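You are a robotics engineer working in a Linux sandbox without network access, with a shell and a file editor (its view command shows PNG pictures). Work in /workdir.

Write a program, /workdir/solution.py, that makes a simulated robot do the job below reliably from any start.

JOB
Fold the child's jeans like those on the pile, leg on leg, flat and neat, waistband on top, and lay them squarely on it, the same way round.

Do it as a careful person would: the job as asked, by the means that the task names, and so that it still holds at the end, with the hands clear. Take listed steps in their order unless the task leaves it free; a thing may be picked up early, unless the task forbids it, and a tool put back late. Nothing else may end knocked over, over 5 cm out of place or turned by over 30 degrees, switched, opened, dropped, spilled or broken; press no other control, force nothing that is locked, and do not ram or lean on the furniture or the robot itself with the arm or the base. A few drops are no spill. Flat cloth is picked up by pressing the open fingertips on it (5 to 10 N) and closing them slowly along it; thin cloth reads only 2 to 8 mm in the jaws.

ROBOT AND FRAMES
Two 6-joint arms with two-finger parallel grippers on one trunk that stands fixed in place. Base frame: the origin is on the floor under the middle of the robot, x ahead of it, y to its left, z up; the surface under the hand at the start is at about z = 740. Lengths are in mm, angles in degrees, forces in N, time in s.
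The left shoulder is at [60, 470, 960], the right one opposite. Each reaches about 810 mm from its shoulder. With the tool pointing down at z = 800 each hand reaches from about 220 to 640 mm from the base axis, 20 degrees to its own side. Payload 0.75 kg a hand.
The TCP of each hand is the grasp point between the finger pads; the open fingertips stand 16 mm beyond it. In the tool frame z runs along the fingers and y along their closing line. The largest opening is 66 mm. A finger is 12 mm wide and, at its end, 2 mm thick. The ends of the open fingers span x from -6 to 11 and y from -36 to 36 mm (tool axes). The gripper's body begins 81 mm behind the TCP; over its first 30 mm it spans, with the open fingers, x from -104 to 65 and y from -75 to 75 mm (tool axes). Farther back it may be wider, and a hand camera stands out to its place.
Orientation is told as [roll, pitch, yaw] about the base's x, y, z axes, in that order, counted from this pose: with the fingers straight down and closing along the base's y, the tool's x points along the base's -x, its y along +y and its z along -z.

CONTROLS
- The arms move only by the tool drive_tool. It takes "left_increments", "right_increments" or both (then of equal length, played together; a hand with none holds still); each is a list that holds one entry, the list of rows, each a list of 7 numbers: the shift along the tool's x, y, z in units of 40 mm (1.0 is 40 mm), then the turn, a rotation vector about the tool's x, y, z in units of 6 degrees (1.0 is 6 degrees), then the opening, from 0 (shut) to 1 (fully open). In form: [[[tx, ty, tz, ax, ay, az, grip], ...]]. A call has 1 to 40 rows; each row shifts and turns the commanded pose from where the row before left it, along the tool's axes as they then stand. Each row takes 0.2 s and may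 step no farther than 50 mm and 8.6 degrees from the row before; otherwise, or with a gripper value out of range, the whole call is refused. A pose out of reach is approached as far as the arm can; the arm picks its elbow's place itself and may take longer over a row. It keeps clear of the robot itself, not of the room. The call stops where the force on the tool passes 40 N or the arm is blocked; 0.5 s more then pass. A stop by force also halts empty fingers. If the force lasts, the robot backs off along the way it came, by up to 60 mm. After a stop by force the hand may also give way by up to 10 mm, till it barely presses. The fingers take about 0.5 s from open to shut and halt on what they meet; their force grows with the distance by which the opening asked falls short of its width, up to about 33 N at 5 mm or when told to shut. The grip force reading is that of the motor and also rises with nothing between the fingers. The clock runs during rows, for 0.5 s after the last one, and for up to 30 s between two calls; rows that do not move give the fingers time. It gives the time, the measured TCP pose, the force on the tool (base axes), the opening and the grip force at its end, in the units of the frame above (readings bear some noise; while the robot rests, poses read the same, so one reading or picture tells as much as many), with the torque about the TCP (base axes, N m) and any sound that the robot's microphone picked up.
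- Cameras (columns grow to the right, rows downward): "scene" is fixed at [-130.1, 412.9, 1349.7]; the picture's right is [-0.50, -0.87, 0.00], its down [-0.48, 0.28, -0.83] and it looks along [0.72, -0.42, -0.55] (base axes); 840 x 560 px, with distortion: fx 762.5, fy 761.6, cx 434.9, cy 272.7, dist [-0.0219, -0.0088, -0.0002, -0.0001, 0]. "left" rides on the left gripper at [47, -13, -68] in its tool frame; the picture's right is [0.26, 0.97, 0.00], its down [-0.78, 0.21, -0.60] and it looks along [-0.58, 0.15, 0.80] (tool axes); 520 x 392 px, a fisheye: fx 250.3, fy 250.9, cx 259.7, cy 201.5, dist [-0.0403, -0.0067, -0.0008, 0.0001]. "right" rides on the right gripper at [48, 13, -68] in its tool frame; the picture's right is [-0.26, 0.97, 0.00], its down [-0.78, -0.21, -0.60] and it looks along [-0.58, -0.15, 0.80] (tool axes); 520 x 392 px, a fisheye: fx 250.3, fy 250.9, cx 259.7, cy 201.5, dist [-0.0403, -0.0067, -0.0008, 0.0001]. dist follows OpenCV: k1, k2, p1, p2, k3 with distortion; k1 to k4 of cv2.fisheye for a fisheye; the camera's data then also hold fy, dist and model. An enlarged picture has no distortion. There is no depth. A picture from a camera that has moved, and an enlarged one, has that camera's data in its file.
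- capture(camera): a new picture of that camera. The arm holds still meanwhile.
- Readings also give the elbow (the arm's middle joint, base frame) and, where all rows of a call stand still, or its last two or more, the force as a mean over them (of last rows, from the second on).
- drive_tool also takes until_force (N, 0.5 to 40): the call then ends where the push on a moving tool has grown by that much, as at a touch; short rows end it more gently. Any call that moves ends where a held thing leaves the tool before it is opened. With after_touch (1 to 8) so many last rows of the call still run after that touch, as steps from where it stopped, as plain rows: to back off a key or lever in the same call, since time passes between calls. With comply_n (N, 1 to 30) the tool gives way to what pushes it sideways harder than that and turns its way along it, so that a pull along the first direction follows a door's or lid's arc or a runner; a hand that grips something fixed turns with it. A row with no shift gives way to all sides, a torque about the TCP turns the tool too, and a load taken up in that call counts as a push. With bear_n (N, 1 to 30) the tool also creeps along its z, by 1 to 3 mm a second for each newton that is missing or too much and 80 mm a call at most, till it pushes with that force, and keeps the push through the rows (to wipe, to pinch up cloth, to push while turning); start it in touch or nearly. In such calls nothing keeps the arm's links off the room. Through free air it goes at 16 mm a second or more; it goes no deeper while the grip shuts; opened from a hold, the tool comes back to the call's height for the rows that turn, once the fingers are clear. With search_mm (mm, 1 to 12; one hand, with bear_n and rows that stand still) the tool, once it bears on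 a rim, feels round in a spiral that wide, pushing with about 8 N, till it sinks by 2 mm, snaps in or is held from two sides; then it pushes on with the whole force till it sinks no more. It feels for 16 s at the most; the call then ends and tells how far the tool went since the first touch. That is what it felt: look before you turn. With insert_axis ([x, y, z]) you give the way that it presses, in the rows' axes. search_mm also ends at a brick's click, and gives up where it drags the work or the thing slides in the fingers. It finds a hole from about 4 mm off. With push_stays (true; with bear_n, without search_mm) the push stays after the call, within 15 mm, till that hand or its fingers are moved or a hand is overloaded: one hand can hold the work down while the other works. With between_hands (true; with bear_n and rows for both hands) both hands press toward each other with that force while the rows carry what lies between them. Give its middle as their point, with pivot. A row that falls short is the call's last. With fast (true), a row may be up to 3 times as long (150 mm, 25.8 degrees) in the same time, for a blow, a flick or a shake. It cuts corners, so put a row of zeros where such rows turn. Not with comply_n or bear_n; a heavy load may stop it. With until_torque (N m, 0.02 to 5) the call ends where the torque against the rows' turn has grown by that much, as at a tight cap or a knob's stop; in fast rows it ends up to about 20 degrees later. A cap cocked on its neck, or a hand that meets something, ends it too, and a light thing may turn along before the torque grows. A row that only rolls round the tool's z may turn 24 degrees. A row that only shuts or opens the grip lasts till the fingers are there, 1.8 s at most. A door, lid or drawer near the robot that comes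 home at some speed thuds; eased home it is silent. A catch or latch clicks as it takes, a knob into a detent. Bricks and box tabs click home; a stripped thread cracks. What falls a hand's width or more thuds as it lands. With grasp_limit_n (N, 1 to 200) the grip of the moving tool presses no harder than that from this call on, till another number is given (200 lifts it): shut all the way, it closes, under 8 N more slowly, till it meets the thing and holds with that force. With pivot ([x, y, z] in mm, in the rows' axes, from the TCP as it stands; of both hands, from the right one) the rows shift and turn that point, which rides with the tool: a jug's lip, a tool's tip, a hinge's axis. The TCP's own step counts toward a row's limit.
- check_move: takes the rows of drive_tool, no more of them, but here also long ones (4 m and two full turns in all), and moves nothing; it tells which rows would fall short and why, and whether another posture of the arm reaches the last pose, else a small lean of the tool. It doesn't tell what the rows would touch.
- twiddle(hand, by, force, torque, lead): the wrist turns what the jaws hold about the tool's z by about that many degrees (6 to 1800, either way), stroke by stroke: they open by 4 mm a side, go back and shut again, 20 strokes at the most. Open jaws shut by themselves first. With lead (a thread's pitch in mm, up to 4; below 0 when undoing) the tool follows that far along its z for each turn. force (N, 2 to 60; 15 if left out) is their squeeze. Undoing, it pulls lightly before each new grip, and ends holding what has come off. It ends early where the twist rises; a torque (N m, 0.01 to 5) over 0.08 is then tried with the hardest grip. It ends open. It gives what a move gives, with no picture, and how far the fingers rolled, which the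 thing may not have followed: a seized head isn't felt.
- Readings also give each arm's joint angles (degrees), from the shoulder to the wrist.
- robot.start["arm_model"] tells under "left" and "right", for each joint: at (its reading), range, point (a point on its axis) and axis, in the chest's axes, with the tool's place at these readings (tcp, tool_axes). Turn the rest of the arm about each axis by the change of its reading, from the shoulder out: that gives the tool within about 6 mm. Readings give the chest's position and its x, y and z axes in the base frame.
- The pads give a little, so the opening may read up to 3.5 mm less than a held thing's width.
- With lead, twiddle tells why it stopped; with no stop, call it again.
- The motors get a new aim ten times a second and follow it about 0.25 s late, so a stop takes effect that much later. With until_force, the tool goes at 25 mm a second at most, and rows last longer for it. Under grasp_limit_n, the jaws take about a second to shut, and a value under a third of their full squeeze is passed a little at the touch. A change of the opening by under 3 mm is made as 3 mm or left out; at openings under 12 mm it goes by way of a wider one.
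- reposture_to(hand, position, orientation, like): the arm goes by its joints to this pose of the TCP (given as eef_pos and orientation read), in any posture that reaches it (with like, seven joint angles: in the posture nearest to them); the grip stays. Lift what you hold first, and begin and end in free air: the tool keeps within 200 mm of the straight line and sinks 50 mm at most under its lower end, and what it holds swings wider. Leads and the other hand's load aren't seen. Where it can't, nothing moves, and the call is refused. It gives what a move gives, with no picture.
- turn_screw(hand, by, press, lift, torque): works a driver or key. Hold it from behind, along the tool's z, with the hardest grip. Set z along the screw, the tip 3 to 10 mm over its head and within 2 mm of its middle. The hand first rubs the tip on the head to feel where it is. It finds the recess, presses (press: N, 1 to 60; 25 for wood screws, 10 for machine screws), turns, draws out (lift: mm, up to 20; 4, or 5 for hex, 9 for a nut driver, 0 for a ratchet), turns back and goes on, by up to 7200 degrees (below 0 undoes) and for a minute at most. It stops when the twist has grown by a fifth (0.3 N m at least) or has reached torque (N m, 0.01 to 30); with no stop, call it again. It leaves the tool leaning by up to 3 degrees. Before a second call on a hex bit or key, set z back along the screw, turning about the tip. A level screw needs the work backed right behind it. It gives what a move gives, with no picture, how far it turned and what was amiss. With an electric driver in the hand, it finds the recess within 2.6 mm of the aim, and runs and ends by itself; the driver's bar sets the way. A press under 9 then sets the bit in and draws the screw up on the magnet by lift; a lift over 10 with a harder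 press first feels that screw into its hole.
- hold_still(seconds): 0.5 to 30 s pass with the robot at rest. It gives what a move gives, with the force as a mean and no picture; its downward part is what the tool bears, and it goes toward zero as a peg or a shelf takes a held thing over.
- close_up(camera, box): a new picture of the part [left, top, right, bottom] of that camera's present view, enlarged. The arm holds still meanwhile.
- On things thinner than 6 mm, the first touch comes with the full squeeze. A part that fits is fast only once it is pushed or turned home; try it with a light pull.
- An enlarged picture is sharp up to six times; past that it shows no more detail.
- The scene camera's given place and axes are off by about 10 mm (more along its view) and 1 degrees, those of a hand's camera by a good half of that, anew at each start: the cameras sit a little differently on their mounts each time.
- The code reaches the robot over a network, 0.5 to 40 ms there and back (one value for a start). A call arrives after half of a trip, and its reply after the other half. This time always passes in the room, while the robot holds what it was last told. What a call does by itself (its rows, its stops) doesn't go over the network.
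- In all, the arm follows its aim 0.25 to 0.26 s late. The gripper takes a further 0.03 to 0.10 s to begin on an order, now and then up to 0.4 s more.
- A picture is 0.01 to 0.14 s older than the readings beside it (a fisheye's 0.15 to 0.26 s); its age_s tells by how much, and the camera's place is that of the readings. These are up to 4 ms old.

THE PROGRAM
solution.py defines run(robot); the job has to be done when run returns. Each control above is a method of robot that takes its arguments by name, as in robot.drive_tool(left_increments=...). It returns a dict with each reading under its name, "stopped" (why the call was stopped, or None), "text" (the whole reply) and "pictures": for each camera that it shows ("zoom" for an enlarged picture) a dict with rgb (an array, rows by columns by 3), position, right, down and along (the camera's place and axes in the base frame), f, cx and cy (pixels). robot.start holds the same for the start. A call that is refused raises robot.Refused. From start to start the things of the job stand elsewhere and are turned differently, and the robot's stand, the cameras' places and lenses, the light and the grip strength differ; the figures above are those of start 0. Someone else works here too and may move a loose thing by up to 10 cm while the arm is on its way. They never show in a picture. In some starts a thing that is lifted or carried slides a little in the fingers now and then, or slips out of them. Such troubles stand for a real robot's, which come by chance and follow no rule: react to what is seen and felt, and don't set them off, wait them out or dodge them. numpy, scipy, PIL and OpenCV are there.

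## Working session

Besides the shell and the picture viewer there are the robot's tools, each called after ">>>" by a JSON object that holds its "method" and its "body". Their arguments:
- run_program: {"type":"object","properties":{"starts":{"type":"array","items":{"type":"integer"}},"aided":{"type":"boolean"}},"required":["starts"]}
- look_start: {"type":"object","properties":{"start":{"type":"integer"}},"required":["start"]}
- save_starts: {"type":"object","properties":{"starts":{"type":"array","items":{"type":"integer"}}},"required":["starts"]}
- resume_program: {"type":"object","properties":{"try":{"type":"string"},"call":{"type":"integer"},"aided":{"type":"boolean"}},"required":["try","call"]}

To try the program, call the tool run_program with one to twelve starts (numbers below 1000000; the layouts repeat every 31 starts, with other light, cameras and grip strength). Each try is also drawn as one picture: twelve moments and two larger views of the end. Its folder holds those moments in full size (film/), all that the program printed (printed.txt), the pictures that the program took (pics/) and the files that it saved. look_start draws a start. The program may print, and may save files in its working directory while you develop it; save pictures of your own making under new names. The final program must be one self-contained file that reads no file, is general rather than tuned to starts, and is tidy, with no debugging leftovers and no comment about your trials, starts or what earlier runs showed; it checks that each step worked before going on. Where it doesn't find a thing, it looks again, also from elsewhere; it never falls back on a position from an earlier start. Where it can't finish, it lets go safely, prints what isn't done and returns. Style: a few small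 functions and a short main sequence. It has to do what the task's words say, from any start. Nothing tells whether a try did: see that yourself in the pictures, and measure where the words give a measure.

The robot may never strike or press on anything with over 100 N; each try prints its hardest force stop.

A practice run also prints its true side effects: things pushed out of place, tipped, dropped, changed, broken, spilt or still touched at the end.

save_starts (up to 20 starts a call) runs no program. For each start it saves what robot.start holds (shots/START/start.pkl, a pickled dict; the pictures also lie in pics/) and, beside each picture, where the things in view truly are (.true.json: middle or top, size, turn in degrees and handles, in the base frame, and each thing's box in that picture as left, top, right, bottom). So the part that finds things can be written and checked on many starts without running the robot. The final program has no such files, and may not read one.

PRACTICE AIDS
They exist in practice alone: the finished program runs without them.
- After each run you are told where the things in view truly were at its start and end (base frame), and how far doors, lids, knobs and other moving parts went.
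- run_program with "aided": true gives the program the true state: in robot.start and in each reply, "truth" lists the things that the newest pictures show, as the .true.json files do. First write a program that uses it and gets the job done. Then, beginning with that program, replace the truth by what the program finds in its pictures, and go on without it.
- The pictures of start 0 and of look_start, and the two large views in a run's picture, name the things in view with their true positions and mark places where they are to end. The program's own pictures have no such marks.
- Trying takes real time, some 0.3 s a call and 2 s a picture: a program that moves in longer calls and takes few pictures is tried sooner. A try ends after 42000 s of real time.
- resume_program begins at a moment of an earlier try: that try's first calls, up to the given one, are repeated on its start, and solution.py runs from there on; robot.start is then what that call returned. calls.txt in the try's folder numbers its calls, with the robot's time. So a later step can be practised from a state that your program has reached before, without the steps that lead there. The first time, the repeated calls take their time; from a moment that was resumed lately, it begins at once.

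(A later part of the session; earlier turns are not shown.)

View /workdir/view/a.png

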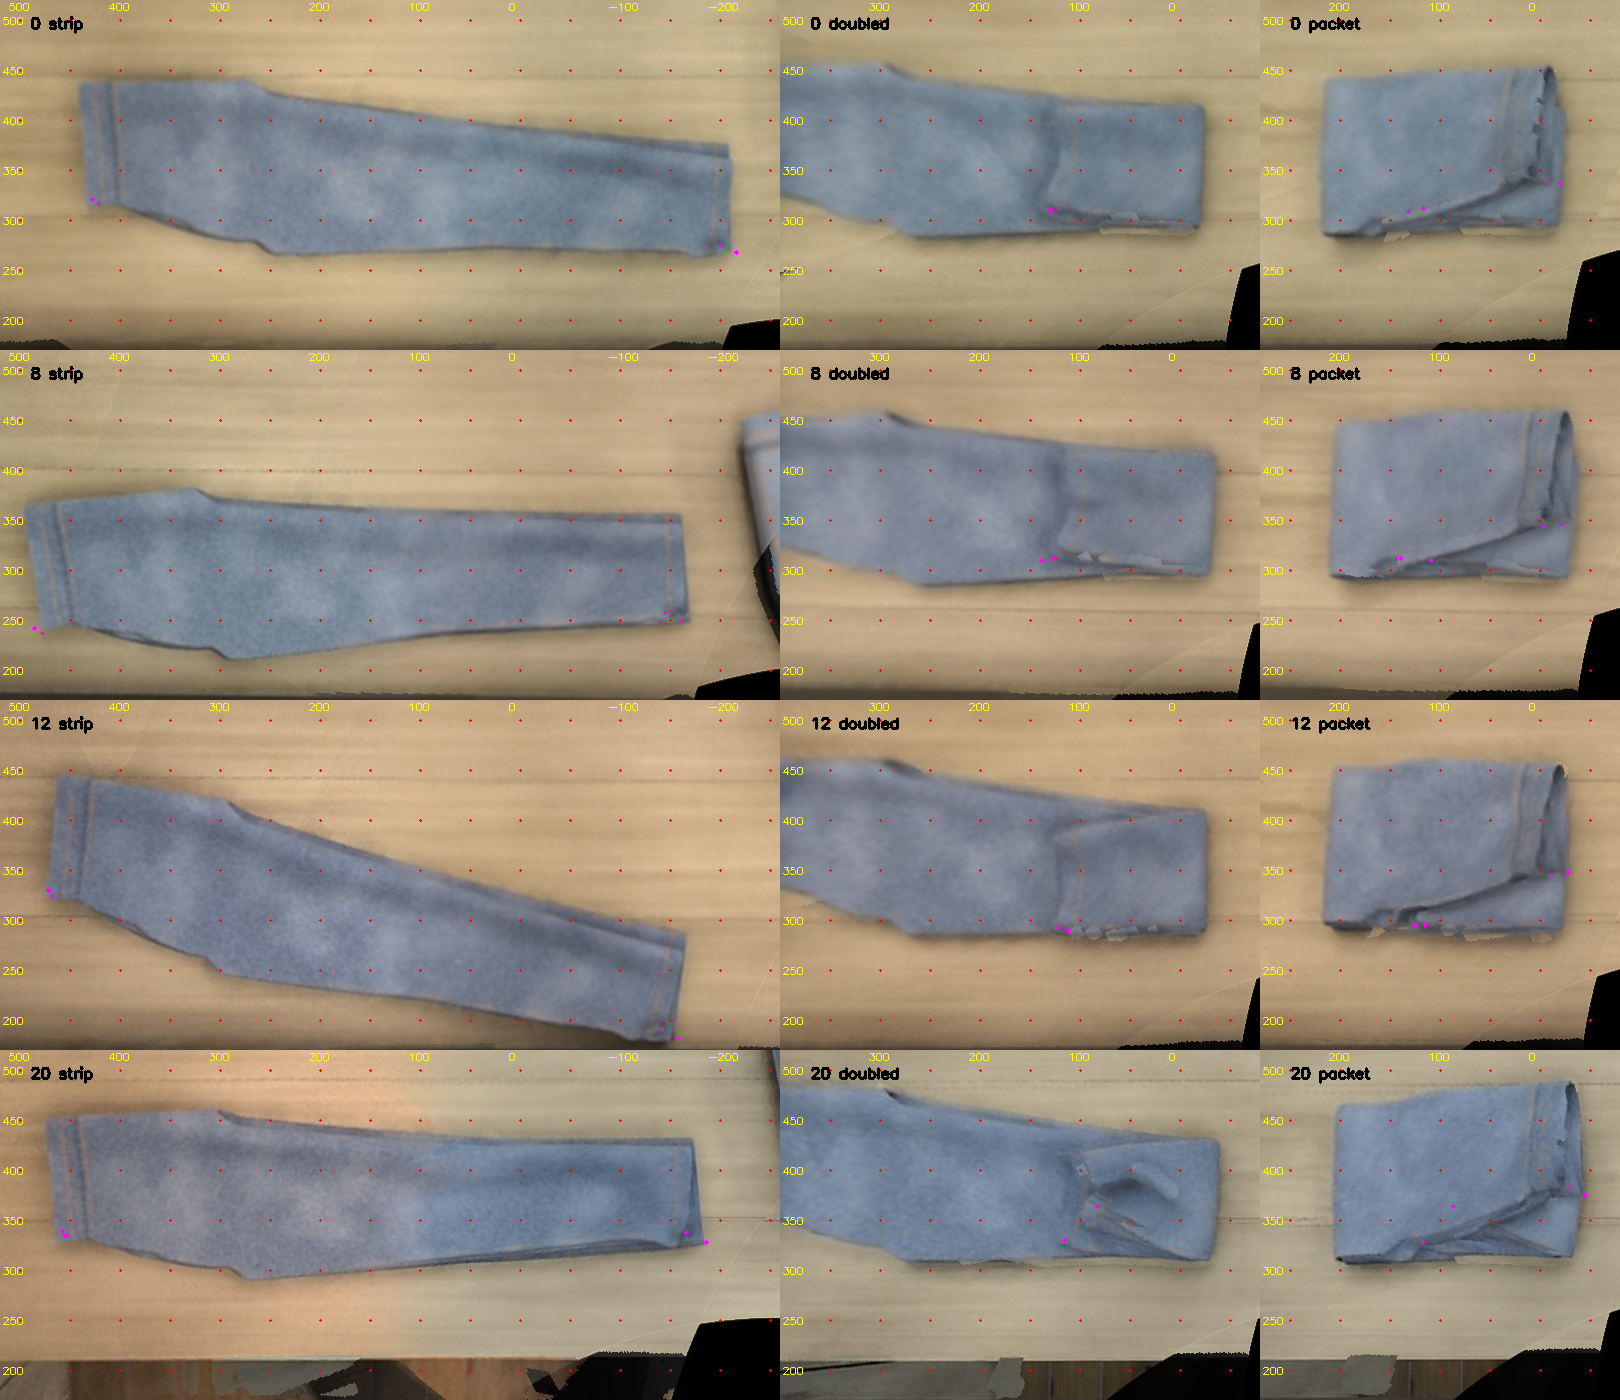

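```bash
cd /workdir/dev; cat core.py
```

```text
import copy
from contextlib import suppress

import cv2
import numpy as np
from scipy import ndimage
from scipy.linalg import block_diag
from scipy.spatial.transform import Rotation
from scipy.stats import siegelslopes

HANDS = ("left", "right")
TABLE = 740.0
UP = np.array([0.0, 0.0, 1.0])
FINGERS_DOWN = np.diag([-1.0, 1.0, -1.0])
TIP = np.array([3.0, 0.0, 16.0])  # between the fingertips, in the tool frame
TIP_CORNERS = np.array([[8.0, -33.0, 16.0], [8.0, 33.0, 16.0]])  # as a hand's camera sees them
WRIST_TO_TIP = 216.0
MOST_STRETCH = 580.0
HALF_OPENING = 33.0
# Spread of the unknown errors: six joint zeros, then the camera's turn and shift on its mount.
ERROR_SPREAD = np.r_[np.radians([1.5, 1.5, 1.5, 4, 2, 6, 0.7, 0.7, 0.7]), 5, 5, 5]
PICTURE_SPREAD = np.r_[np.radians([0.4, 0.4, 0.4]), 1.2, 1.2, 1.2]


class Trouble(Exception):
    """A step that could not be done."""


# ---------------------------------------------------------------- geometry

def vec(*values):
    return np.array(values, float)


def turn(rotation_vector):
    return Rotation.from_rotvec(rotation_vector).as_matrix()


def turn_between(a, b):
    return Rotation.from_matrix(b @ a.T).as_rotvec()


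def heading(direction):
    return np.degrees(np.arctan2(direction[1], direction[0]))


def bearing(degrees):
    return vec(np.cos(np.radians(degrees)), np.sin(np.radians(degrees)), 0)


def tool(yaw, lean=0.0, toward=0.0):
    """The tool turned by yaw, its fingers swung out of the vertical by lean toward a heading."""
    return turn(np.radians(lean) * bearing(toward - 90)) @ turn(np.radians(yaw) * UP) @ FINGERS_DOWN


def joint_motions(model, angles, point):
    """How each joint turns and moves a point on the tool (6 x 6), and the tool's pose."""
    rotation, shift, columns = np.eye(3), np.zeros(3), []
    for axis, place, zero, angle in zip(model["axis"], model["point"], model["at"], angles):
        if any(axis):
            axis, place = rotation @ axis, rotation @ place + shift
            columns.append(np.r_[axis, np.cross(axis, point - model["chest"] - place)])
            step = turn(axis * np.radians(angle - zero))
            rotation, shift = step @ rotation, step @ (shift - place) + place
    pose = rotation @ model["tcp"] + shift + model["chest"], rotation @ np.transpose(model["tool_axes"])
    return np.transpose(columns), pose


# ---------------------------------------------------------------- arms

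class Arms:
    """Both arms, moved and read by the true place of their fingertips."""

    def __init__(self, robot):
        self.robot, self.reply = robot, robot.start
        chest = vec(*self.reply["chest position"])
        self.model = {h: dict(robot.start["arm_model"][h], chest=chest) for h in HANDS}
        self.errors = {h: np.zeros(12) for h in HANDS}
        self.grip = {h: 1.0 for h in HANDS}
        self.woods = {h: [] for h in HANDS}
        self.home = {h: self.reading(h) for h in HANDS}
        self.command, self.goal = dict(self.home), {h: self.pose(h) for h in HANDS}

    def reading(self, hand):
        tilt = Rotation.from_euler("xyz", self.reply[hand + "_orientation"], degrees=True)
        return vec(*self.reply[hand + "_eef_pos"]), tilt.as_matrix() @ FINGERS_DOWN

    def angles(self, hand):
        return vec(*self.reply[hand + "_joint angles"])

    def width(self, hand):
        return self.reply[hand + "_width"]

    def pose(self, hand):
        tcp, axes = self.reading(hand)
        error = joint_motions(self.model[hand], self.angles(hand), tcp)[0] @ self.errors[hand][:6]
        axes = turn(error[:3]) @ axes
        return tcp + error[3:] + axes @ TIP, axes

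    def from_shoulder(self, hand, point):
        return point - self.model[hand]["point"][1] - self.model[hand]["chest"]

    def stretch(self, hand, tip, axes):
        """Distance from the shoulder to the wrist."""
        return np.linalg.norm(self.from_shoulder(hand, tip - WRIST_TO_TIP * axes[:, 2]))

    def reachable(self, hand, tip, axes):
        """The pose, with the wrist leaned off the robot's body or toward its shoulder as far as needed."""
        axes = turn(np.radians(np.clip(0.8 * (245 - tip[0]), 0, 30) * (tip[2] < TABLE + 120)) * bearing(90)) @ axes
        step = turn(np.radians(1) * bearing(heading(self.from_shoulder(hand, tip)) - 90))
        for _ in range(80):
            if self.stretch(hand, tip, axes) > MOST_STRETCH:
                axes = step @ axes
        return tip, axes

    def correct(self, errors):
        """Take newly measured errors of the arms into account."""
        before = {h: self.pose(h) for h in HANDS}
        self.errors = errors
        for hand, (was_at, was_held) in before.items():
            (at, held), (tip, axes) = self.pose(hand), self.goal[hand]
            self.goal[hand] = tip + at - was_at, held @ was_held.T @ axes

    def commands_for(self, hand, poses):
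        """The TCP commands that bring the fingertips truly to these successive poses."""
        angles, commands = self.angles(hand), []
        moving = [any(axis) for axis in self.model[hand]["axis"]]
        weights = vec(200, 200, 200, 1, 1, 1)
        for tip, axes in poses:
            tcp = tip - axes @ TIP
            for _ in range(3):
                motions, (at, held) = joint_motions(self.model[hand], angles, tcp)
                error = motions @ self.errors[hand][:6]
                miss = (np.r_[turn_between(held, axes), tcp - at] - error) * weights
                scaled = motions * weights[:, None]
                angles[moving] += np.degrees(np.linalg.solve(scaled.T @ scaled + 200 * np.eye(6), scaled.T @ miss))
            commands.append((tcp - error[3:], turn(-error[:3]) @ axes))
        return commands

    def follow(self, paths, grips=None, **options):
        """Drive each hand through its list of (tip, axes), one a row."""
        openings = {h: np.linspace(self.grip[h], (grips or {}).get(h, self.grip[h]), len(paths[h]) + 1) for h in paths}
        self.grip.update(grips or {})
        commands = {h: [self.command[h]] + self.commands_for(h, path) for h, path in paths.items()}
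        rows = {h: [] for h in paths}
        for i in range(len(next(iter(paths.values())))):
            steps = {h: (c[i + 1][0] - c[i][0], turn_between(c[i][1], c[i + 1][1])) for h, c in commands.items()}
            parts = int(max(max(np.linalg.norm(s) / 49, np.linalg.norm(t) / 0.148) for s, t in steps.values())) + 1
            for hand, (shift, spin) in steps.items():
                for part in range(parts):
                    axes = turn(spin * part / parts) @ commands[hand][i][1]
                    row = np.r_[shift @ axes / 40, np.degrees(spin) @ axes / 6] / parts
                    rows[hand].append([*map(float, row), float(openings[hand][i + 1])])
        for hand, path in paths.items():
            self.command[hand], self.goal[hand] = commands[hand][-1], path[-1]
        for first in range(0, len(next(iter(rows.values()))), 40):
            batch = {h + "_increments": [r[first:first + 40]] for h, r in rows.items()}
            self.reply = self.robot.drive_tool(**batch, **options)
            if self.reply["stopped"] or "out of reach" in self.reply["text"]:
                for hand in paths:
                    self.command[hand], self.goal[hand] = self.reading(hand), self.pose(hand)
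            if self.reply["stopped"]:
                raise Trouble(f"a move was stopped ({self.reply['stopped']})")

    def move(self, goals, step=45.0, grips=None, **options):
        """Go straight through each hand's (tip, axes), or list of them, at step mm a row."""
        ways = {h: [self.goal[h]] + (g if isinstance(g, list) else [g]) for h, g in goals.items()}
        paths = {h: [] for h in goals}
        for i in range(1, len(next(iter(ways.values())))):
            legs = {h: (w[i][0] - w[i - 1][0], turn_between(w[i - 1][1], w[i][1])) for h, w in ways.items()}
            count = int(max(max(np.linalg.norm(s) / step, np.linalg.norm(t) / 0.135) for s, t in legs.values())) + 1
            for hand, (shift, spin) in legs.items():
                tip, axes = ways[hand][i - 1]
                paths[hand] += [(tip + shift * k / count, turn(spin * k / count) @ axes) for k in range(1, count + 1)]
        self.follow(paths, grips, **options)

    def shift(self, shifts, **options):
        self.move({h: (self.goal[h][0] + s, self.goal[h][1]) for h, s in shifts.items()}, **options)

    def settle(self, goals):
        """Take out what the soft joints have left between the hands and their goals."""
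        trims = {}
        for hand, (tip, axes) in goals.items():
            at, held = self.pose(hand)
            trims[hand] = self.goal[hand][0] + tip - at, axes @ held.T @ self.goal[hand][1]
        self.move(trims)

    def go_home(self):
        """Back to the starting postures, which also makes the commanded poses known again after a stop."""
        for hand in HANDS:
            start = [self.robot.start[hand + name] for name in ("_eef_pos", "_orientation", "_joint angles")]
            self.reply = self.robot.reposture_to(hand=hand, position=start[0], orientation=start[1], like=start[2])
            self.command[hand], self.goal[hand] = self.home[hand], self.pose(hand)

    def set_grip(self, grips, **options):
        self.follow({h: [self.goal[h]] for h in grips}, grips, **options)

    def picture(self, hand):
        """A picture of a hand's camera, with how the arm's errors move that camera."""
        picture = self.robot.capture(camera=hand)["pictures"][hand]
        tcp, axes = self.reading(hand)
        joints = joint_motions(self.model[hand], self.angles(hand), picture["position"])[0]
        picture.update(hand=hand, tool=(tcp, axes), motions=np.hstack([joints, block_diag(axes, axes)]))
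        picture["error"] = picture["motions"] @ self.errors[hand]
        self.woods[hand].append(wood_colour(picture))
        picture["wood"] = np.median(self.woods[hand], axis=0)
        picture["layers"] = colour_layers(picture)
        return picture


# ---------------------------------------------------------------- cameras

def light_and_blueness(picture):
    smooth = cv2.GaussianBlur(picture["rgb"].astype(np.float32) + 4, (0, 0), 1)
    return smooth.mean(axis=2), np.log(smooth[..., 2] / smooth[..., 0])


def wood_colour(picture):
    """The brightness and blueness of the bare table in a picture."""
    table = project(picture, grid(range(280, 740, 10), range(-480, 520, 10), TABLE), picture["error"])
    light, blueness = (ndimage.map_coordinates(layer, table.T[::-1], order=0) for layer in light_and_blueness(picture))
    bright = np.percentile(light[light > 20], 80)
    return bright, np.percentile(blueness[light > bright / 2], 20)


def colour_layers(picture):
    """Per pixel: how much it is denim, its log brightness, and whether it is clear of the dark robot."""
    (light, blueness), (wood_light, wood_blueness) = light_and_blueness(picture), picture["wood"]
    denim = np.clip((blueness - wood_blueness - 0.12) / 0.3, 0, 1)
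    clear = cv2.erode((light > 0.46 * wood_light).astype(np.uint8), np.ones((5, 5), np.uint8))
    return np.dstack([denim, np.log(picture["rgb"].mean(axis=2) + 4), clear]).astype(np.float32)


def project(picture, points, error):
    """Pixels of points in a fisheye picture whose camera is off by error (turn, shift)."""
    axes = turn(error[:3]) @ np.transpose([picture["right"], picture["down"], picture["along"]])
    x, y, z = np.moveaxis((points - picture["position"] - error[3:]) @ axes, -1, 0)
    radius = np.hypot(x, y) + 1e-9
    angle = np.minimum(np.arctan2(radius, z), 1.3)
    scale = angle * np.polyval([*picture["dist"][::-1], 1], angle ** 2) / radius
    return np.stack([picture["cx"] + picture["f"] * x * scale, picture["cy"] + picture["fy"] * y * scale], -1)


def sample(picture, points):
    """The picture's layers at a grid of points, and the rays to them."""
    pixels = project(picture, points, picture["error"]).astype(np.float32)
    layers = cv2.remap(picture["layers"], pixels[..., 0], pixels[..., 1], cv2.INTER_LINEAR)
    return layers, points - picture["position"] - picture["error"][3:]


def grid(xs, ys, z):
    x, y = np.meshgrid(xs, ys, indexing="ij")
    return np.stack([x, y, np.full(x.shape, float(z))], -1)


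def fingertip_pixels(pictures, expected):
    """The corners of the two dark fingertips, which stay put while the scene changes."""
    light = np.percentile([p["rgb"].mean(axis=2) for p in pictures], 70, axis=0)
    found = []
    for (u, v), inward in zip(expected.astype(int) - 50, (0.6, -0.6)):
        window = light[v:v + 120, u:u + 100]
        dark = window < np.percentile(window, [2, 70]).mean()
        _, labels, stats, _ = cv2.connectedComponentsWithStats(dark.astype(np.uint8))
        rows, columns = np.nonzero(labels == 1 + np.argmax(stats[1:, cv2.CC_STAT_AREA]))
        corner = np.argmax(inward * columns - rows)
        found.append([u + columns[corner], v + rows[corner]])
    return np.array(found, float)


def errors_from_fingertips(pictures):
    """Mean and covariance of a hand's errors once its camera has seen the fingertips."""
    picture, (tcp, axes) = pictures[0], pictures[0]["tool"]
    corners, mount = tcp + TIP_CORNERS @ axes.T, picture["motions"] * (np.arange(12) >= 6)
    seen = fingertip_pixels(pictures, project(picture, corners, np.zeros(6))).ravel()
    mean, prior = np.zeros(12), np.diag(ERROR_SPREAD ** 2)
    for _ in range(3):
        pixels = [project(picture, corners, mount @ (mean + 1e-4 * d)).ravel() for d in np.eye(13, 12, -1)]
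        slope = np.transpose(pixels[1:] - pixels[0]) / 1e-4
        gain = prior @ slope.T @ np.linalg.inv(slope @ prior @ slope.T + 2.0 * np.eye(4))
        mean = gain @ (seen - pixels[0] + slope @ mean)
    return mean, prior - gain @ slope @ prior


def table_pattern(picture, points, spacing, blur):
    """Outline and grain of the table as one picture shows them: values, weights, slopes by camera error."""
    layers, rays = sample(picture, points)
    steep = -rays[..., 2] / np.linalg.norm(rays, axis=-1)
    seen = ((layers[..., 2] > 0.99) & (steep > 0.35)).astype(np.float32)

    def smooth(layer, size):
        return cv2.GaussianBlur(layer * seen, (0, 0), size / spacing) / (cv2.GaussianBlur(seen, (0, 0), size / spacing) + 1e-3)

    grain = smooth(layers[..., 1], max(blur / 2, 2)) - smooth(layers[..., 1], 2 * blur + 4)
    values = np.dstack([smooth(layers[..., 0], blur), 6 * grain * (blur < 10)])
    weights = seen * np.clip(2 * cv2.GaussianBlur(seen, (0, 0), blur / spacing) - 1, 0, 1) ** 2 * steep ** 2
    gx, gy = np.gradient(values, spacing, axis=(0, 1))
    slope = np.stack([gx, gy, -(gx * rays[..., :1] + gy * rays[..., 1:2]) / rays[..., 2:]], -1)
    slopes = -np.concatenate([np.cross(rays[:, :, None], slope), slope], -1)
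    return values.ravel(), np.repeat(weights.ravel(), 2), slopes.reshape(-1, 6)


def align(pictures, covariance, blurs):
    """Shift the pictures' camera errors till they agree on the table; return how far each still differs."""
    start = np.concatenate([p["error"] for p in pictures])
    errors, stiffness = start.copy(), np.linalg.inv(covariance)
    for blur in blurs:
        spacing = min(8, max(3, blur * 0.7))
        points = grid(np.arange(200, 760, spacing), np.arange(-230, 560, spacing), TABLE + 5)
        values, weights, slopes = map(np.array, zip(*(table_pattern(p, points, spacing, blur) for p in pictures)))
        differences = values - np.average(values, 0, weights + 1e-9)
        shared = weights * (weights.sum(0) > weights + 0.05)
        misfit = np.sqrt((shared * differences ** 2).sum(1) / (shared.sum(1) + 1e-9))
        weights = weights / (1 + (differences / 0.15) ** 2) * 25 * (spacing / blur) ** 2 + 1e-9
        differences = values - np.average(values, 0, weights)
        weighted = slopes * weights[..., None]
        common = np.hstack(weighted) / np.sqrt(weights.sum(0))[:, None]
        normal = block_diag(*(weighted.transpose(0, 2, 1) @ slopes)) - common.T @ common
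        pull = np.einsum("npk,np->nk", weighted, differences).ravel()
        errors -= np.linalg.solve(normal + stiffness, pull + stiffness @ (errors - start))
        for picture, error in zip(pictures, errors.reshape(-1, 6)):
            picture["error"] = error.copy()
    return misfit


def calibrate(pictures):
    """Each hand's errors from pictures of the same table, and how far the pictures still differ."""
    priors = [errors_from_fingertips([p for p in pictures if p["hand"] == h]) for h in HANDS]
    mean, spread = np.concatenate([m for m, _ in priors]), block_diag(*(c for _, c in priors))
    motions = np.vstack([np.hstack([p["motions"] * (p["hand"] == h) for h in HANDS]) for p in pictures])
    covariance = motions @ spread @ motions.T + np.diag(np.tile(PICTURE_SPREAD ** 2, len(pictures)))
    for picture, error in zip(pictures, (motions @ mean).reshape(-1, 6)):
        picture["error"] = error
    misfit = align(pictures, covariance, [30] * 3 + [14] * 3 + [6] * 4 + [3] * 4)
    found = np.concatenate([p["error"] for p in pictures]) - motions @ mean
    mean = mean + spread @ motions.T @ np.linalg.solve(covariance, found)
    return dict(zip(HANDS, mean.reshape(2, 12))), misfit


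def top_view(pictures, points):
    """Denim share, log brightness and coverage at a grid of points, from the steepest clear views."""
    total, cover = 0, 1e-9
    for picture in pictures:
        layers, rays = sample(picture, points)
        weight = (layers[..., 2] > 0.99) * (rays[..., 2] / np.linalg.norm(rays, axis=-1)) ** 8
        total, cover = total + layers[..., :2] * weight[..., None], cover + weight
    return total[..., 0] / cover, total[..., 1] / cover, cover > 1e-3
```

```bash
cd /workdir/dev; cat see.py
```

```text
# ---------------------------------------------------------------- finding the cloth

PILE_TOP = TABLE + 52
CELL = 2.5


def sides(u, v):
    """Slice by slice along u: where the slice is, and its least and greatest v."""
    slices = np.round((u - u.min()) / 5).astype(int)
    filled = np.unique(slices)
    return u.min() + 5 * filled, ndimage.minimum(v, slices, filled), ndimage.maximum(v, slices, filled)


def slant(u, v):
    """The angle of the line on which most of the points lie."""
    near = np.abs(v - np.polyval(siegelslopes(v, u), u)) < 5
    return np.degrees(np.arctan(np.polyfit(u[near], v[near], 1)[0]))


class Outline:
    """Cloth seen from above, with axes of its own: u along it from its first end, v leftward from its middle."""

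    def __init__(self, points, direction, guide=0.5, skip=0.0):
        """Square up to the right side (guide 0) or the middle line (0.5), leaving out a first share."""
        self.points = points = points * [1, 1, 0]
        for _ in range(3):
            u, right, left = sides(points @ bearing(direction), points @ bearing(direction + 90))
            first = int(skip * len(u))
            direction += slant(u[first:], (right + guide * (left - right))[first:])
        self.direction, self.along, self.across = direction, bearing(direction), bearing(direction + 90)
        _, right, left = sides(points @ self.along, points @ self.across)
        _, start, end = sides(points @ self.across, points @ self.along)
        (right, start), (left, end) = [[np.percentile(side, share) for side in pair]
                                       for pair, share in (((right, start), 20), ((left, end), 80))]
        self.origin = start * self.along + (right + left) / 2 * self.across
        self.length, self.width, self.area = end - start, left - right, len(points) * CELL ** 2

    def at(self, u, v, z=0.0):
        return self.origin + u * self.along + v * self.across + (TABLE + z) * UP

    def place_of(self, point):
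        return (point - self.origin) @ self.along, (point - self.origin) @ self.across

    def placed(self, origin, direction):
        """The same outline moved to another origin and direction."""
        moved = copy.copy(self)
        moved.origin, moved.direction = origin * [1, 1, 0], direction
        moved.along, moved.across = bearing(direction), bearing(direction + 90)
        moved.points = moved.origin + np.transpose(self.place_of(self.points)) @ [moved.along, moved.across]
        return moved

    def to_edge(self, point, outward):
        """How far the cloth goes on from a point toward a heading."""
        offsets = self.points - point
        return np.max(offsets[np.abs(offsets @ bearing(outward + 90)) < 3] @ bearing(outward), initial=0)

    def middle_at(self, u):
        """The middle of the cloth across, at u."""
        along, across = self.place_of(self.points)
        return np.mean(across[np.abs(along - u) < 8])


def denim_patches(pictures, z, least_width, without=None):
    """The points of each patch of denim at height z that is nowhere narrower than least_width."""
    points = grid(np.arange(160, 790, CELL), np.arange(-600, 600, CELL), z)
    denim = ndimage.binary_fill_holes(top_view(pictures, points)[0] > 0.5)
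    if without:
        u, v = without.place_of(points)
        denim &= (np.abs(u - without.length / 2) > without.length / 2 + 6) | (np.abs(v) > without.width / 2 + 6)
    radius = least_width / 2 / CELL
    cores, count = ndimage.label(ndimage.distance_transform_edt(denim) > radius)
    patches = [points[denim & (ndimage.distance_transform_edt(cores != n) < 1.45 * radius)] for n in range(1, count + 1)]
    return [patch for patch in patches if len(patch) * CELL ** 2 > 20000]


def waistband_mark(pictures, outline, z):
    """How much more the seams of a waistband show near the outline's last end than near its first."""
    u, v, _ = np.moveaxis(grid(np.arange(8, outline.length - 8), np.linspace(-0.1, 0.3, 30) * outline.width, 0), -1, 0)
    light = top_view(pictures, outline.at(u[..., None], v[..., None], z - TABLE))[1]
    lines = np.median(np.abs(ndimage.gaussian_filter(light, 1.5) - ndimage.gaussian_filter(light, (5, 1.5))), axis=1)
    return lines[-40:].max() / (lines[:40].max() + 1e-9)


def find_pile(pictures):
    """The pile's top, with u running toward its waistband."""
    patches = [patch for patch in denim_patches(pictures, PILE_TOP, 135) if len(patch) * CELL ** 2 < 70000]
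    if not patches:
        raise Trouble("I see no pile")
    points = min(patches, key=lambda patch: patch[:, 1].mean())
    _, size, angle = cv2.minAreaRect(points[:, :2].astype(np.float32))
    pile = Outline(points, angle + 90 * (size[0] < size[1]))
    turned = Outline(points, pile.direction - 180)
    return max(pile, turned, key=lambda outline: waistband_mark(pictures, outline, PILE_TOP))


def find_wall(pictures):
    """The y of the dark gap between the table and the wall on its left."""
    ys = np.arange(600, 760, 2.0)
    _, light, covered = top_view(pictures, grid(np.arange(280, 560, 5), ys, TABLE))
    return ys[np.argmin(np.median(np.where(covered, light, np.inf), axis=0))]


def find_jeans(pictures, pile, direction):
    """The jeans on the table, however far they are folded, with u running about toward a heading."""
    def points_at(height):
        patches = denim_patches(pictures, TABLE + height, 20, without=pile)
        if not patches:
            raise Trouble("I don't see the jeans")
        return max(patches, key=len)

    rough = Outline(points_at(12), direction)
    if rough.width > 1.5 * pile.width:
        return Outline(points_at(6), rough.direction)
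    if rough.length > 1.5 * pile.length:
        return Outline(rough.points, rough.direction, guide=0, skip=0.4)
    return Outline(points_at(22), rough.direction)


def legs_apart(jeans):
    """Whether the outline is whole at its first end and split in two toward its last."""
    u, v = jeans.place_of(jeans.points)
    return jeans.width > 280 and np.mean(u[np.abs(v) < 15]) < 0.3 * jeans.length
```

```bash
cd /workdir/dev; cat job.py
```

```text
# ---------------------------------------------------------------- looking

# Fingertip place, yaw and lean of the views from which the cameras are checked against each other.
SURVEY = {"left": [(400, 330, 1020, 0, -25), (380, 200, 1020, 0, -30), (340, 300, 900, -50, 0),
                   (500, 400, 900, -90, 0), (540, 250, 870, 60, 0), (520, 330, 850, 0, 15)],
          "right": [(400, -385, 1030, 0, -25), (320, -120, 975, 0, -15), (330, -150, 900, 50, 0),
                    (480, -230, 900, 90, 0), (470, -120, 900, -60, 0), (540, -150, 870, 0, 20)]}


def look_from(arms, poses):
    arms.move({h: [pose, pose] for h, pose in poses.items()})
    return [arms.picture(h) for h in poses]


def look_at(arms, spots):
    """Two pictures by each hand from as steeply above its spot as it can reach."""
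    pictures = []
    for swing in (-20, 20):
        poses = {}
        for hand, spot in spots.items():
            yaw = heading(arms.from_shoulder(hand, spot)) + swing
            for lean in range(24, -30, -3):
                poses[hand] = vec(*spot[:2], 1010) - (75 - 3.5 * lean) * bearing(yaw), tool(yaw, -lean, yaw)
                if arms.stretch(hand, *poses[hand]) < 560:
                    break
        pictures += look_from(arms, poses)
    return pictures


def survey(arms):
    """Look over the whole table and measure how far the arms are off their readings; find pile, jeans and wall."""
    tag("survey")  # dev
    pictures = [arms.picture(h) for h in HANDS]
    for views in zip(*SURVEY.values()):
        pictures += look_from(arms, {h: (vec(*view[:3]), tool(*view[3:])) for h, view in zip(HANDS, views)})
    errors, misfit = calibrate(pictures)
    note("misfit", (misfit * 100).astype(int), {h: np.r_[np.degrees(e[:6])] for h, e in errors.items()})  # dev
    if np.median(misfit) > 0.15:
        raise Trouble("the pictures of the table don't agree")
    arms.correct(errors)
    over_pile = pictures.pop(3)
    pile = look_at_pile(arms, find_pile([over_pile]))
    return pile, find_jeans(pictures, pile, -90), find_wall(pictures)


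def look_at_pile(arms, guess):
    tag("pile")  # dev
    pile = find_pile(look_at(arms, {"right": guess.at(guess.length / 2, 0)}))
    seen("pile", pile)  # dev
    return pile


def look_at_jeans(arms, guess, pile):
    """Look at the jeans where they ought to lie, and again where they do if that is elsewhere."""
    for _ in range(3):
        middle = guess.at(guess.length / 2, 0)
        if guess.length > 1.5 * pile.length:
            spots = {"left": guess.at(0.2 * guess.length, 0), "right": guess.at(0.8 * guess.length, 0)}
        else:
            spots = {"right": middle}
            arms.move({"left": (vec(400, max(middle[1], 0) + 250, 970), tool(-90))})
        guess = find_jeans(look_at(arms, spots), pile, guess.direction)
        seen("jeans", guess)  # dev
        if np.linalg.norm(guess.at(guess.length / 2, 0) - middle) < 70:
            return guess
    raise Trouble("the jeans don't stay where I look for them")


# ---------------------------------------------------------------- gripping

SCOOP_LEAN = 59
HIP_U, HIP_DEPTH, CORNER_DEPTH = 85, 25, 29
WAIST_DEPTH, HEM_DEPTH, PACKET_DEPTH = 14, 14, 36


def edge_miss(picture, edge, outward):
    """How far beyond the expected point a close picture shows the cloth's edge, with its dark openings."""
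    out, side, _ = np.moveaxis(grid(np.arange(-30, 31), np.arange(-3, 4), 0), -1, 0)
    points = edge + out[..., None] * bearing(outward) + side[..., None] * bearing(outward + 90)
    denim, light, _ = sample(picture, points)[0].mean(axis=1).T
    miss = np.sum((denim > 0.5) | (light < np.log(0.22 * picture["wood"][0]))) - 30.5
    note("edge miss", miss); SAVE["marks"].setdefault(SAVE["tag"], []).extend([edge, edge + miss * bearing(outward)])  # dev
    if abs(miss) > 27:
        raise Trouble("the jeans aren't where I saw them")
    return miss


def touch_down(arms, aims, force):
    """Lower each hand over its aim, step by step, till a fingertip presses on the table."""
    for step in range(14):
        shifts = {}
        for hand, aim in aims.items():
            (tip, axes), missing = arms.pose(hand), force - arms.reply[hand + "_wrist_force"][2]
            height = tip[2] - HALF_OPENING * abs(axes[2, 1]) - TABLE
            if step < 2:
                shifts[hand] = (aim - tip) * [1, 1, 0] + ((16, 5)[step] - height) * UP
            elif height > 12 or missing > 0:
                shifts[hand] = -max(height - 5, 1.2 + 0.5 * missing) * UP
        if not shifts:
            return
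        arms.shift(shifts, step=12)
    raise Trouble("the fingers don't get down to the table")


def check_hold(arms, hands, least=1.0):
    if any(arms.width(hand) < least for hand in hands):
        raise Trouble("the cloth isn't in the fingers")


def pinch_pose(arms, hand, spot, outward):
    """The open hand with its inner fingertip on a spot, leaning sideways as far as reach needs; None if it can't."""
    tip = spot + HALF_OPENING * bearing(outward)
    yaw = outward - 90 * np.sign(arms.from_shoulder(hand, tip) @ bearing(outward - 90))
    for lean in range(0, 43):
        if arms.stretch(hand, tip, tool(yaw, lean, yaw)) < MOST_STRETCH:
            return tip, tool(yaw, lean, yaw)
    return None


def pinch(arms, cloth, spots):
    """Pinch the cloth's edge at each hand's (spot, outward heading); return where the inner fingertips held it."""
    hover = {h: pinch_pose(arms, h, spot + 32 * UP, outward) for h, (spot, outward) in spots.items()}
    if None in hover.values():
        raise Trouble("the jeans are out of reach")
    arms.move({h: [(tip + 50 * UP, axes), (tip, axes), (tip, axes)] for h, (tip, axes) in hover.items()})
    aims = {}
    for hand, (spot, outward) in spots.items():
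        edge = spot + cloth.to_edge(spot, outward) * bearing(outward) + 6 * UP
        aims[hand] = hover[hand][0] + edge_miss(arms.picture(hand), edge, outward) * bearing(outward)
    touch_down(arms, aims, 8)
    held = {h: arms.pose(h)[0] - HALF_OPENING * bearing(outward) for h, (_, outward) in spots.items()}
    paths = {h: [(arms.goal[h][0] - inward * bearing(outward), arms.goal[h][1]) for inward in np.linspace(12, 45, 11)]
             for h, (_, outward) in spots.items()}
    arms.follow(paths, {h: 0.0 for h in spots}, grasp_limit_n=25)
    [arms.picture(h) for h in spots]  # dev
    check_hold(arms, spots)
    return held


def scooping(hand, direction, lean):
    """The tool pointing toward a heading, one finger above the other."""
    return tool(direction + (90 if hand == "left" else -90), lean, direction)


def scoop_heading(hand, edge, inward, wall):
    """The heading nearest to inward that keeps the hand off the robot's body and the wrist off the wall."""
    for direction in inward + np.arange(0, 50, 2) * (-1 if hand == "left" else 1):
        axes = scooping(hand, direction, SCOOP_LEAN)
        wrist, camera = edge - WRIST_TO_TIP * axes[:, 2], edge + axes @ vec(65, 0, -100)
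        if min(wrist[0] - 55, camera[0]) > 190 and wrist[1] < wall - 25:
            return direction
    raise Trouble("there is no room for the hand at the end of the jeans")


def scoop(arms, hand, cloth, wall, depth, thickness):
    """Slide the lower finger so far under the hand's own end of the cloth and shut; return the (u, v) held."""
    u, outward = (25, cloth.direction + 180) if hand == "left" else (cloth.length - 25, cloth.direction)
    inside = cloth.at(u, cloth.middle_at(u)) - 35 * bearing(outward)
    edge = inside + cloth.to_edge(inside, outward) * bearing(outward)
    direction = scoop_heading(hand, edge, outward + 180, wall)
    axes, ahead = scooping(hand, direction, SCOOP_LEAN), bearing(direction)
    nearer = -cloth.across
    edge -= (depth + 25) * (ahead @ nearer) * nearer
    above = HALF_OPENING * axes[:, 1] * np.sign(axes[2, 1])
    ready = edge - 14 * ahead + above + 22 * UP
    approach = [(ready + 90 * UP, scooping(hand, direction, 35)), (ready + 40 * UP, axes), (ready, axes), (ready, axes)]
    arms.move({hand: approach})
    beside = edge + 22 * nearer + 2 * UP
    miss = edge_miss(arms.picture(hand), beside, direction + 180)
    touch_down(arms, {hand: edge - (miss + 8) * ahead + above}, 6)
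    arms.picture(hand)  # dev
    tip, gap = arms.goal[hand][0], (edge + above - arms.pose(hand)[0]) @ ahead - miss + 8
    arms.move({hand: [(tip + gap * ahead + UP, axes), (tip + (gap + depth) * ahead + 4 * UP, axes)]}, step=7)
    arms.picture(hand)  # dev
    arms.set_grip({hand: 0.0}, grasp_limit_n=33)
    arms.picture(hand); note(hand, "scooped", *cloth.place_of(arms.pose(hand)[0] + miss * ahead), "swerve", direction - outward - 180, "w", arms.width(hand))  # dev
    if arms.width(hand) < thickness:
        arms.set_grip({hand: 1.0})
        arms.move({hand: approach[::-1]}, step=15)
        raise Trouble("the fingers didn't get round all the layers")
    return cloth.place_of(arms.pose(hand)[0] + miss * ahead)


def let_go(arms, hands):
    arms.set_grip({h: 1.0 for h in hands})
    arms.move({h: arms.reachable(h, arms.goal[h][0] + 90 * UP, arms.goal[h][1]) for h in hands}, step=30)


def back_off(arms):
    """Set down whatever is held, let go and bring both hands back up."""
    tag("back off")  # dev
    for hand in HANDS:
        if arms.grip[hand] < 1:
            with suppress(Trouble):
                arms.shift({hand: (TABLE + 25 - arms.pose(hand)[0][2]) * UP}, step=15, until_force=15)
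    with suppress(Trouble):
        let_go(arms, HANDS)
    arms.go_home()


# ---------------------------------------------------------------- folding

HEM_ROOM = 165
LANE_Y, WAIST_Y = 375, 470
CREASE, WAIST_GAP, WAIST_IN = 26, 2, -3
HIP_END, CORNER_END = (-4, 7), (2, -6)


def fold_leg_on_leg(arms, jeans):
    """Take the far leg by its hip and its hem's corner and turn it over onto the near one."""
    across = jeans.direction + 90
    hip = jeans.at(HIP_U, jeans.to_edge(jeans.at(HIP_U, 0), across) - HIP_DEPTH)
    corner = jeans.at(*jeans.place_of(jeans.points[np.argmax(jeans.points @ bearing(across - 45))]))
    corner -= CORNER_DEPTH * bearing(across - 45)
    spots, slants = {}, {}
    for hand, spot, choices in (("left", hip, range(18, 70, 5)), ("right", corner, range(-45, -75, -5))):
        slants[hand] = next((s for s in choices if pinch_pose(arms, hand, spot + 32 * UP, across + s)), choices[0])
        spots[hand] = spot, across + slants[hand]
    tag("pinch1")  # dev
    held = pinch(arms, jeans, spots)
    tag("fold1")  # dev
    paths = {h: [] for h in HANDS}
    for hand in HANDS:
        (u, v), axes = jeans.place_of(held[hand]), arms.goal[hand][1]
        note(hand, "held", u, v, "slant", slants[hand], "lean", np.degrees(np.arccos(-axes[2, 2])))  # dev
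        for share in np.arange(1, 17) / 16:
            side, rise = np.cos(np.pi * share), np.sin(np.pi * share)
            if hand == "left":
                tip = jeans.at(u + 8 * rise + HIP_END[0] * share, v * side + HIP_END[1] * share, 0.92 * v * rise + 6 + 19 * share ** 2)
            else:
                height = np.interp(side, [-1, -0.45, 0, 0.55, 0.9, 1], [20, 70, 120, 100, 45, 6])
                tip = jeans.at(u - 8 * rise + CORNER_END[0] * share, v * side + CORNER_END[1] * share, height)
            swing = -2 * slants[hand] * np.clip((share - 0.15) / 0.65, 0, 1)
            paths[hand].append(arms.reachable(hand, tip, turn(np.radians(swing) * UP) @ axes))
    arms.follow(paths)
    arms.settle({h: path[-1] for h, path in paths.items()})
    [arms.picture(h) for h in HANDS]  # dev
    let_go(arms, HANDS)
    tag("strip")  # dev
    return jeans.placed(jeans.at(0, -jeans.width / 4), jeans.direction)


def yaw_of(axes):
    return heading(-axes[:, 0])


def turn_over(arms, hand, cloth, end, height):
    """Carry the end that a hand holds in an arc to a point, mirroring the tool's yaw as the cloth turns; let go."""
    start, axes = arms.goal[hand]
    swing = turn_between(axes, tool(2 * (cloth.direction + 90) - yaw_of(axes)))
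    path = []
    for share in np.linspace(0, 1, int(np.linalg.norm(end - start) / 21))[1:]:
        tip = start + (end - start) * (1 - np.cos(np.pi * share)) / 2 + height * np.sin(np.pi * share) * UP
        path.append(arms.reachable(hand, tip, turn(swing * min(1, 1.3 * share)) @ axes))
    arms.follow({hand: path})
    arms.settle({hand: path[-1]})
    arms.picture(hand)  # dev
    check_hold(arms, [hand])
    let_go(arms, [hand])


def take_waist(arms, strip, pile, wall):
    """Take the waist and draw the strip till a hand fits behind its other end; return the strip and the (u, v) held."""
    tag("waist")  # dev
    place = scoop(arms, "left", strip, wall, WAIST_DEPTH, 3.2)
    (tip, axes), taken_at = arms.goal["left"], arms.pose("left")[0]
    u, v = strip.place_of(pile.points)
    room = np.min(u[np.abs(v - strip.middle_at(strip.length - 25)) < 125], initial=np.inf) - strip.length
    draw = min(max(HEM_ROOM - room, 10), wall - 65 - tip[1])
    upright = tool(yaw_of(axes))
    arms.move({"left": [(tip + 4 * UP, upright), (tip + 4 * UP - draw * strip.along, upright)]}, step=20)
    check_hold(arms, ["left"])
    note("room", room, "draw", draw)  # dev
    return strip.placed(strip.origin + arms.pose("left")[0] - taken_at - 3 * strip.along, strip.direction), place


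def fold_hems(arms, strip, waist, pile, wall):
    """Take the hems too, stretch the strip out in front of the robot and fold them over the knees."""
    tag("hem")  # dev
    u, v = scoop(arms, "right", strip, wall, HEM_DEPTH, 3.0)
    tag("fold2")  # dev
    lane = strip.placed(vec(np.clip(strip.at(0.55 * strip.length, 0)[0], 360, 395), LANE_Y, 0), -90)
    square = turn(np.radians(lane.direction - strip.direction) * UP)
    tip, raised = arms.goal["right"][0], tool(yaw_of(arms.goal["right"][1]), 25, strip.direction + 180)
    arms.move({"left": [arms.goal["left"], (lane.at(*waist, 30), square @ arms.goal["left"][1])],
               "right": [(tip + 65 * UP - 10 * strip.along, raised), (lane.at(u - 20, v, 95), square @ raised)]}, step=25)
    check_hold(arms, HANDS)
    crease = 2 * pile.length + CREASE
    turn_over(arms, "right", lane, lane.at(2 * crease - u, v, 26), 55)
    return lane


def fold_waist(arms, strip, waist, pile):
    """Draw the doubled strip clear of the pile and lay its waistband on the fold of the hems."""
    tag("doubled")  # dev
    (u, v), (tip, axes) = waist, arms.goal["left"]
    pull = strip.at(u, v) - strip.at(1.2 * pile.length, -10)
    pull *= max(WAIST_Y - u - tip[1], 0) / pull[1]
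    arms.move({"left": (tip + pull, axes)}, step=20)
    pictures = look_at(arms, {"right": strip.at(2 * pile.length - 55, 0) + pull})
    doubled = find_jeans(pictures, pile, strip.direction)
    seen("doubled", doubled); note("left tip in doubled", *doubled.place_of(arms.pose("left")[0]), "held", u, v)  # dev
    arms.move({"right": (vec(400, -230, 1000), tool(20))})
    tag("fold3")  # dev
    end = doubled.at(doubled.length - u - WAIST_GAP, v + (strip.width - doubled.width) / 2 + WAIST_IN, 38)
    turn_over(arms, "left", doubled, end, 135)
    tag("packet")  # dev
    return pile.placed(doubled.at(doubled.length - pile.length, 0), doubled.direction)


def fold_in_thirds(arms, strip, pile, wall):
    """Fold the hems over the knees, unless that is done, and the waist over both."""
    strip, waist = take_waist(arms, strip, pile, wall)
    if strip.length > 2.45 * pile.length:
        strip = fold_hems(arms, strip, waist, pile, wall)
    return fold_waist(arms, strip, waist, pile)


# ---------------------------------------------------------------- laying it on the pile

TOUCH, LAY_SHORT, LAY_LEAN = 6, 0, 45


def lift_packet(arms, packet, pile, wall):
    """Take the packet by its waistband end and let it hang from the hand; return the (u, v) held."""
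    tag("scoop")  # dev
    u, v = scoop(arms, "right", packet, wall, PACKET_DEPTH, 10)
    tag("carry")  # dev
    tip, inward = arms.pose("right")[0], packet.direction + 180
    way = [(tip + 50 * UP + 20 * packet.along, scooping("right", inward, 50)),
           (tip + 140 * UP + 80 * packet.along, scooping("right", inward, 30)),
           (tip * [1, 1, 0] + 170 * packet.along + (PILE_TOP + u + 30) * UP, scooping("right", inward + 30, 0)),
           (pile.at((pile.length - packet.length) / 2 + TOUCH, v, PILE_TOP - TABLE + u + 30), scooping("right", pile.direction + 180, 0))]
    arms.move({"right": [arms.reachable("right", *pose) for pose in way], "left": [(vec(400, 60, 960), tool(-65, 5, -80))] * 4}, step=28)
    arms.picture("left"); arms.picture("right")  # dev
    check_hold(arms, ["right"], 8)
    return u, v


def lay_on_pile(arms, packet, pile, wall):
    """Set the hanging packet's lower end on the pile's near edge and lay it down along the pile."""
    u, v = lift_packet(arms, packet, pile, wall)
    tag("lay")  # dev
    top, near, back = PILE_TOP - TABLE, (pile.length - packet.length) / 2, pile.direction + 180
    path = [arms.reachable("right", pile.at(near + TOUCH + (u - LAY_SHORT - TOUCH) * np.sin(angle), v, top + 28 + (u - 38) * np.cos(angle)),
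                           scooping("right", back, LAY_LEAN * angle / (np.pi / 2))) for angle in np.linspace(0, np.pi / 2, 15)]
    arms.move({"right": path[0]}, step=20)
    arms.picture("left")  # dev
    arms.follow({"right": path[1:]})
    arms.settle({"right": path[-1]})
    arms.picture("left"); note("release lean", np.degrees(np.arcsin(-path[-1][1][:, 2] @ pile.along))); tag("release")  # dev
    arms.shift({"right": 10 * UP}, step=4, grips={"right": 0.6})
    tip = arms.goal["right"][0]
    arms.move({"right": [arms.reachable("right", tip + 45 * pile.along + 30 * UP, scooping("right", back, 25)),
                         arms.reachable("right", tip + 65 * pile.along + 100 * UP, scooping("right", back, 10))]}, step=15)
    arms.set_grip({"right": 1.0})


def check_pile(arms, pile):
    """Look whether the jeans lie squarely on the pile."""
    tag("end")  # dev
    patches = denim_patches(look_at(arms, {"right": pile.at(pile.length / 2, 0)}), PILE_TOP + 22, 100)
    u, v = pile.place_of(min(patches, key=lambda patch: patch[:, 1].mean()))
    over = max(-np.percentile(u, 1), np.percentile(u, 99) - pile.length, np.percentile(np.abs(v), 98) - pile.width / 2)
    seen("end", Outline(min(patches, key=lambda patch: patch[:, 1].mean()), pile.direction)); note("over", over); tag("side"); arms.picture("left")  # dev
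    if over > 25:
        print(f"Not done: the jeans stand {over:.0f} mm over the pile's edge")


# ---------------------------------------------------------------- the job

def next_step(arms, jeans, pile, wall):
    """Do what the jeans' shape calls for; return where they ought to lie then, or None once on the pile."""
    if legs_apart(jeans):
        return fold_leg_on_leg(arms, jeans)
    if jeans.width > 1.3 * pile.width:
        raise Trouble("the jeans lie neither open nor leg on leg")
    if jeans.length > 1.5 * pile.length:
        return fold_in_thirds(arms, jeans, pile, wall)
    pile = look_at_pile(arms, pile)
    lay_on_pile(arms, jeans, pile, wall)
    check_pile(arms, pile)
    return None


def run(robot):
    arms, jeans = Arms(robot), None
    for _ in range(ROUNDS):
        try:
            if jeans is None:
                pile, jeans, wall = survey(arms)
                seen("jeans", jeans); note("wall", wall); SAVE["wall"] = wall  # dev
            else:
                jeans = look_at_jeans(arms, jeans, pile)
            jeans = next_step(arms, jeans, pile, wall)
            if jeans is None:
                return
        except (Trouble, robot.Refused) as trouble:
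            print("Trouble:", trouble)
            note("TROUBLE", trouble)  # dev
            back_off(arms)
    print("Not done: the jeans aren't folded and on the pile")


ROUNDS = 4
```

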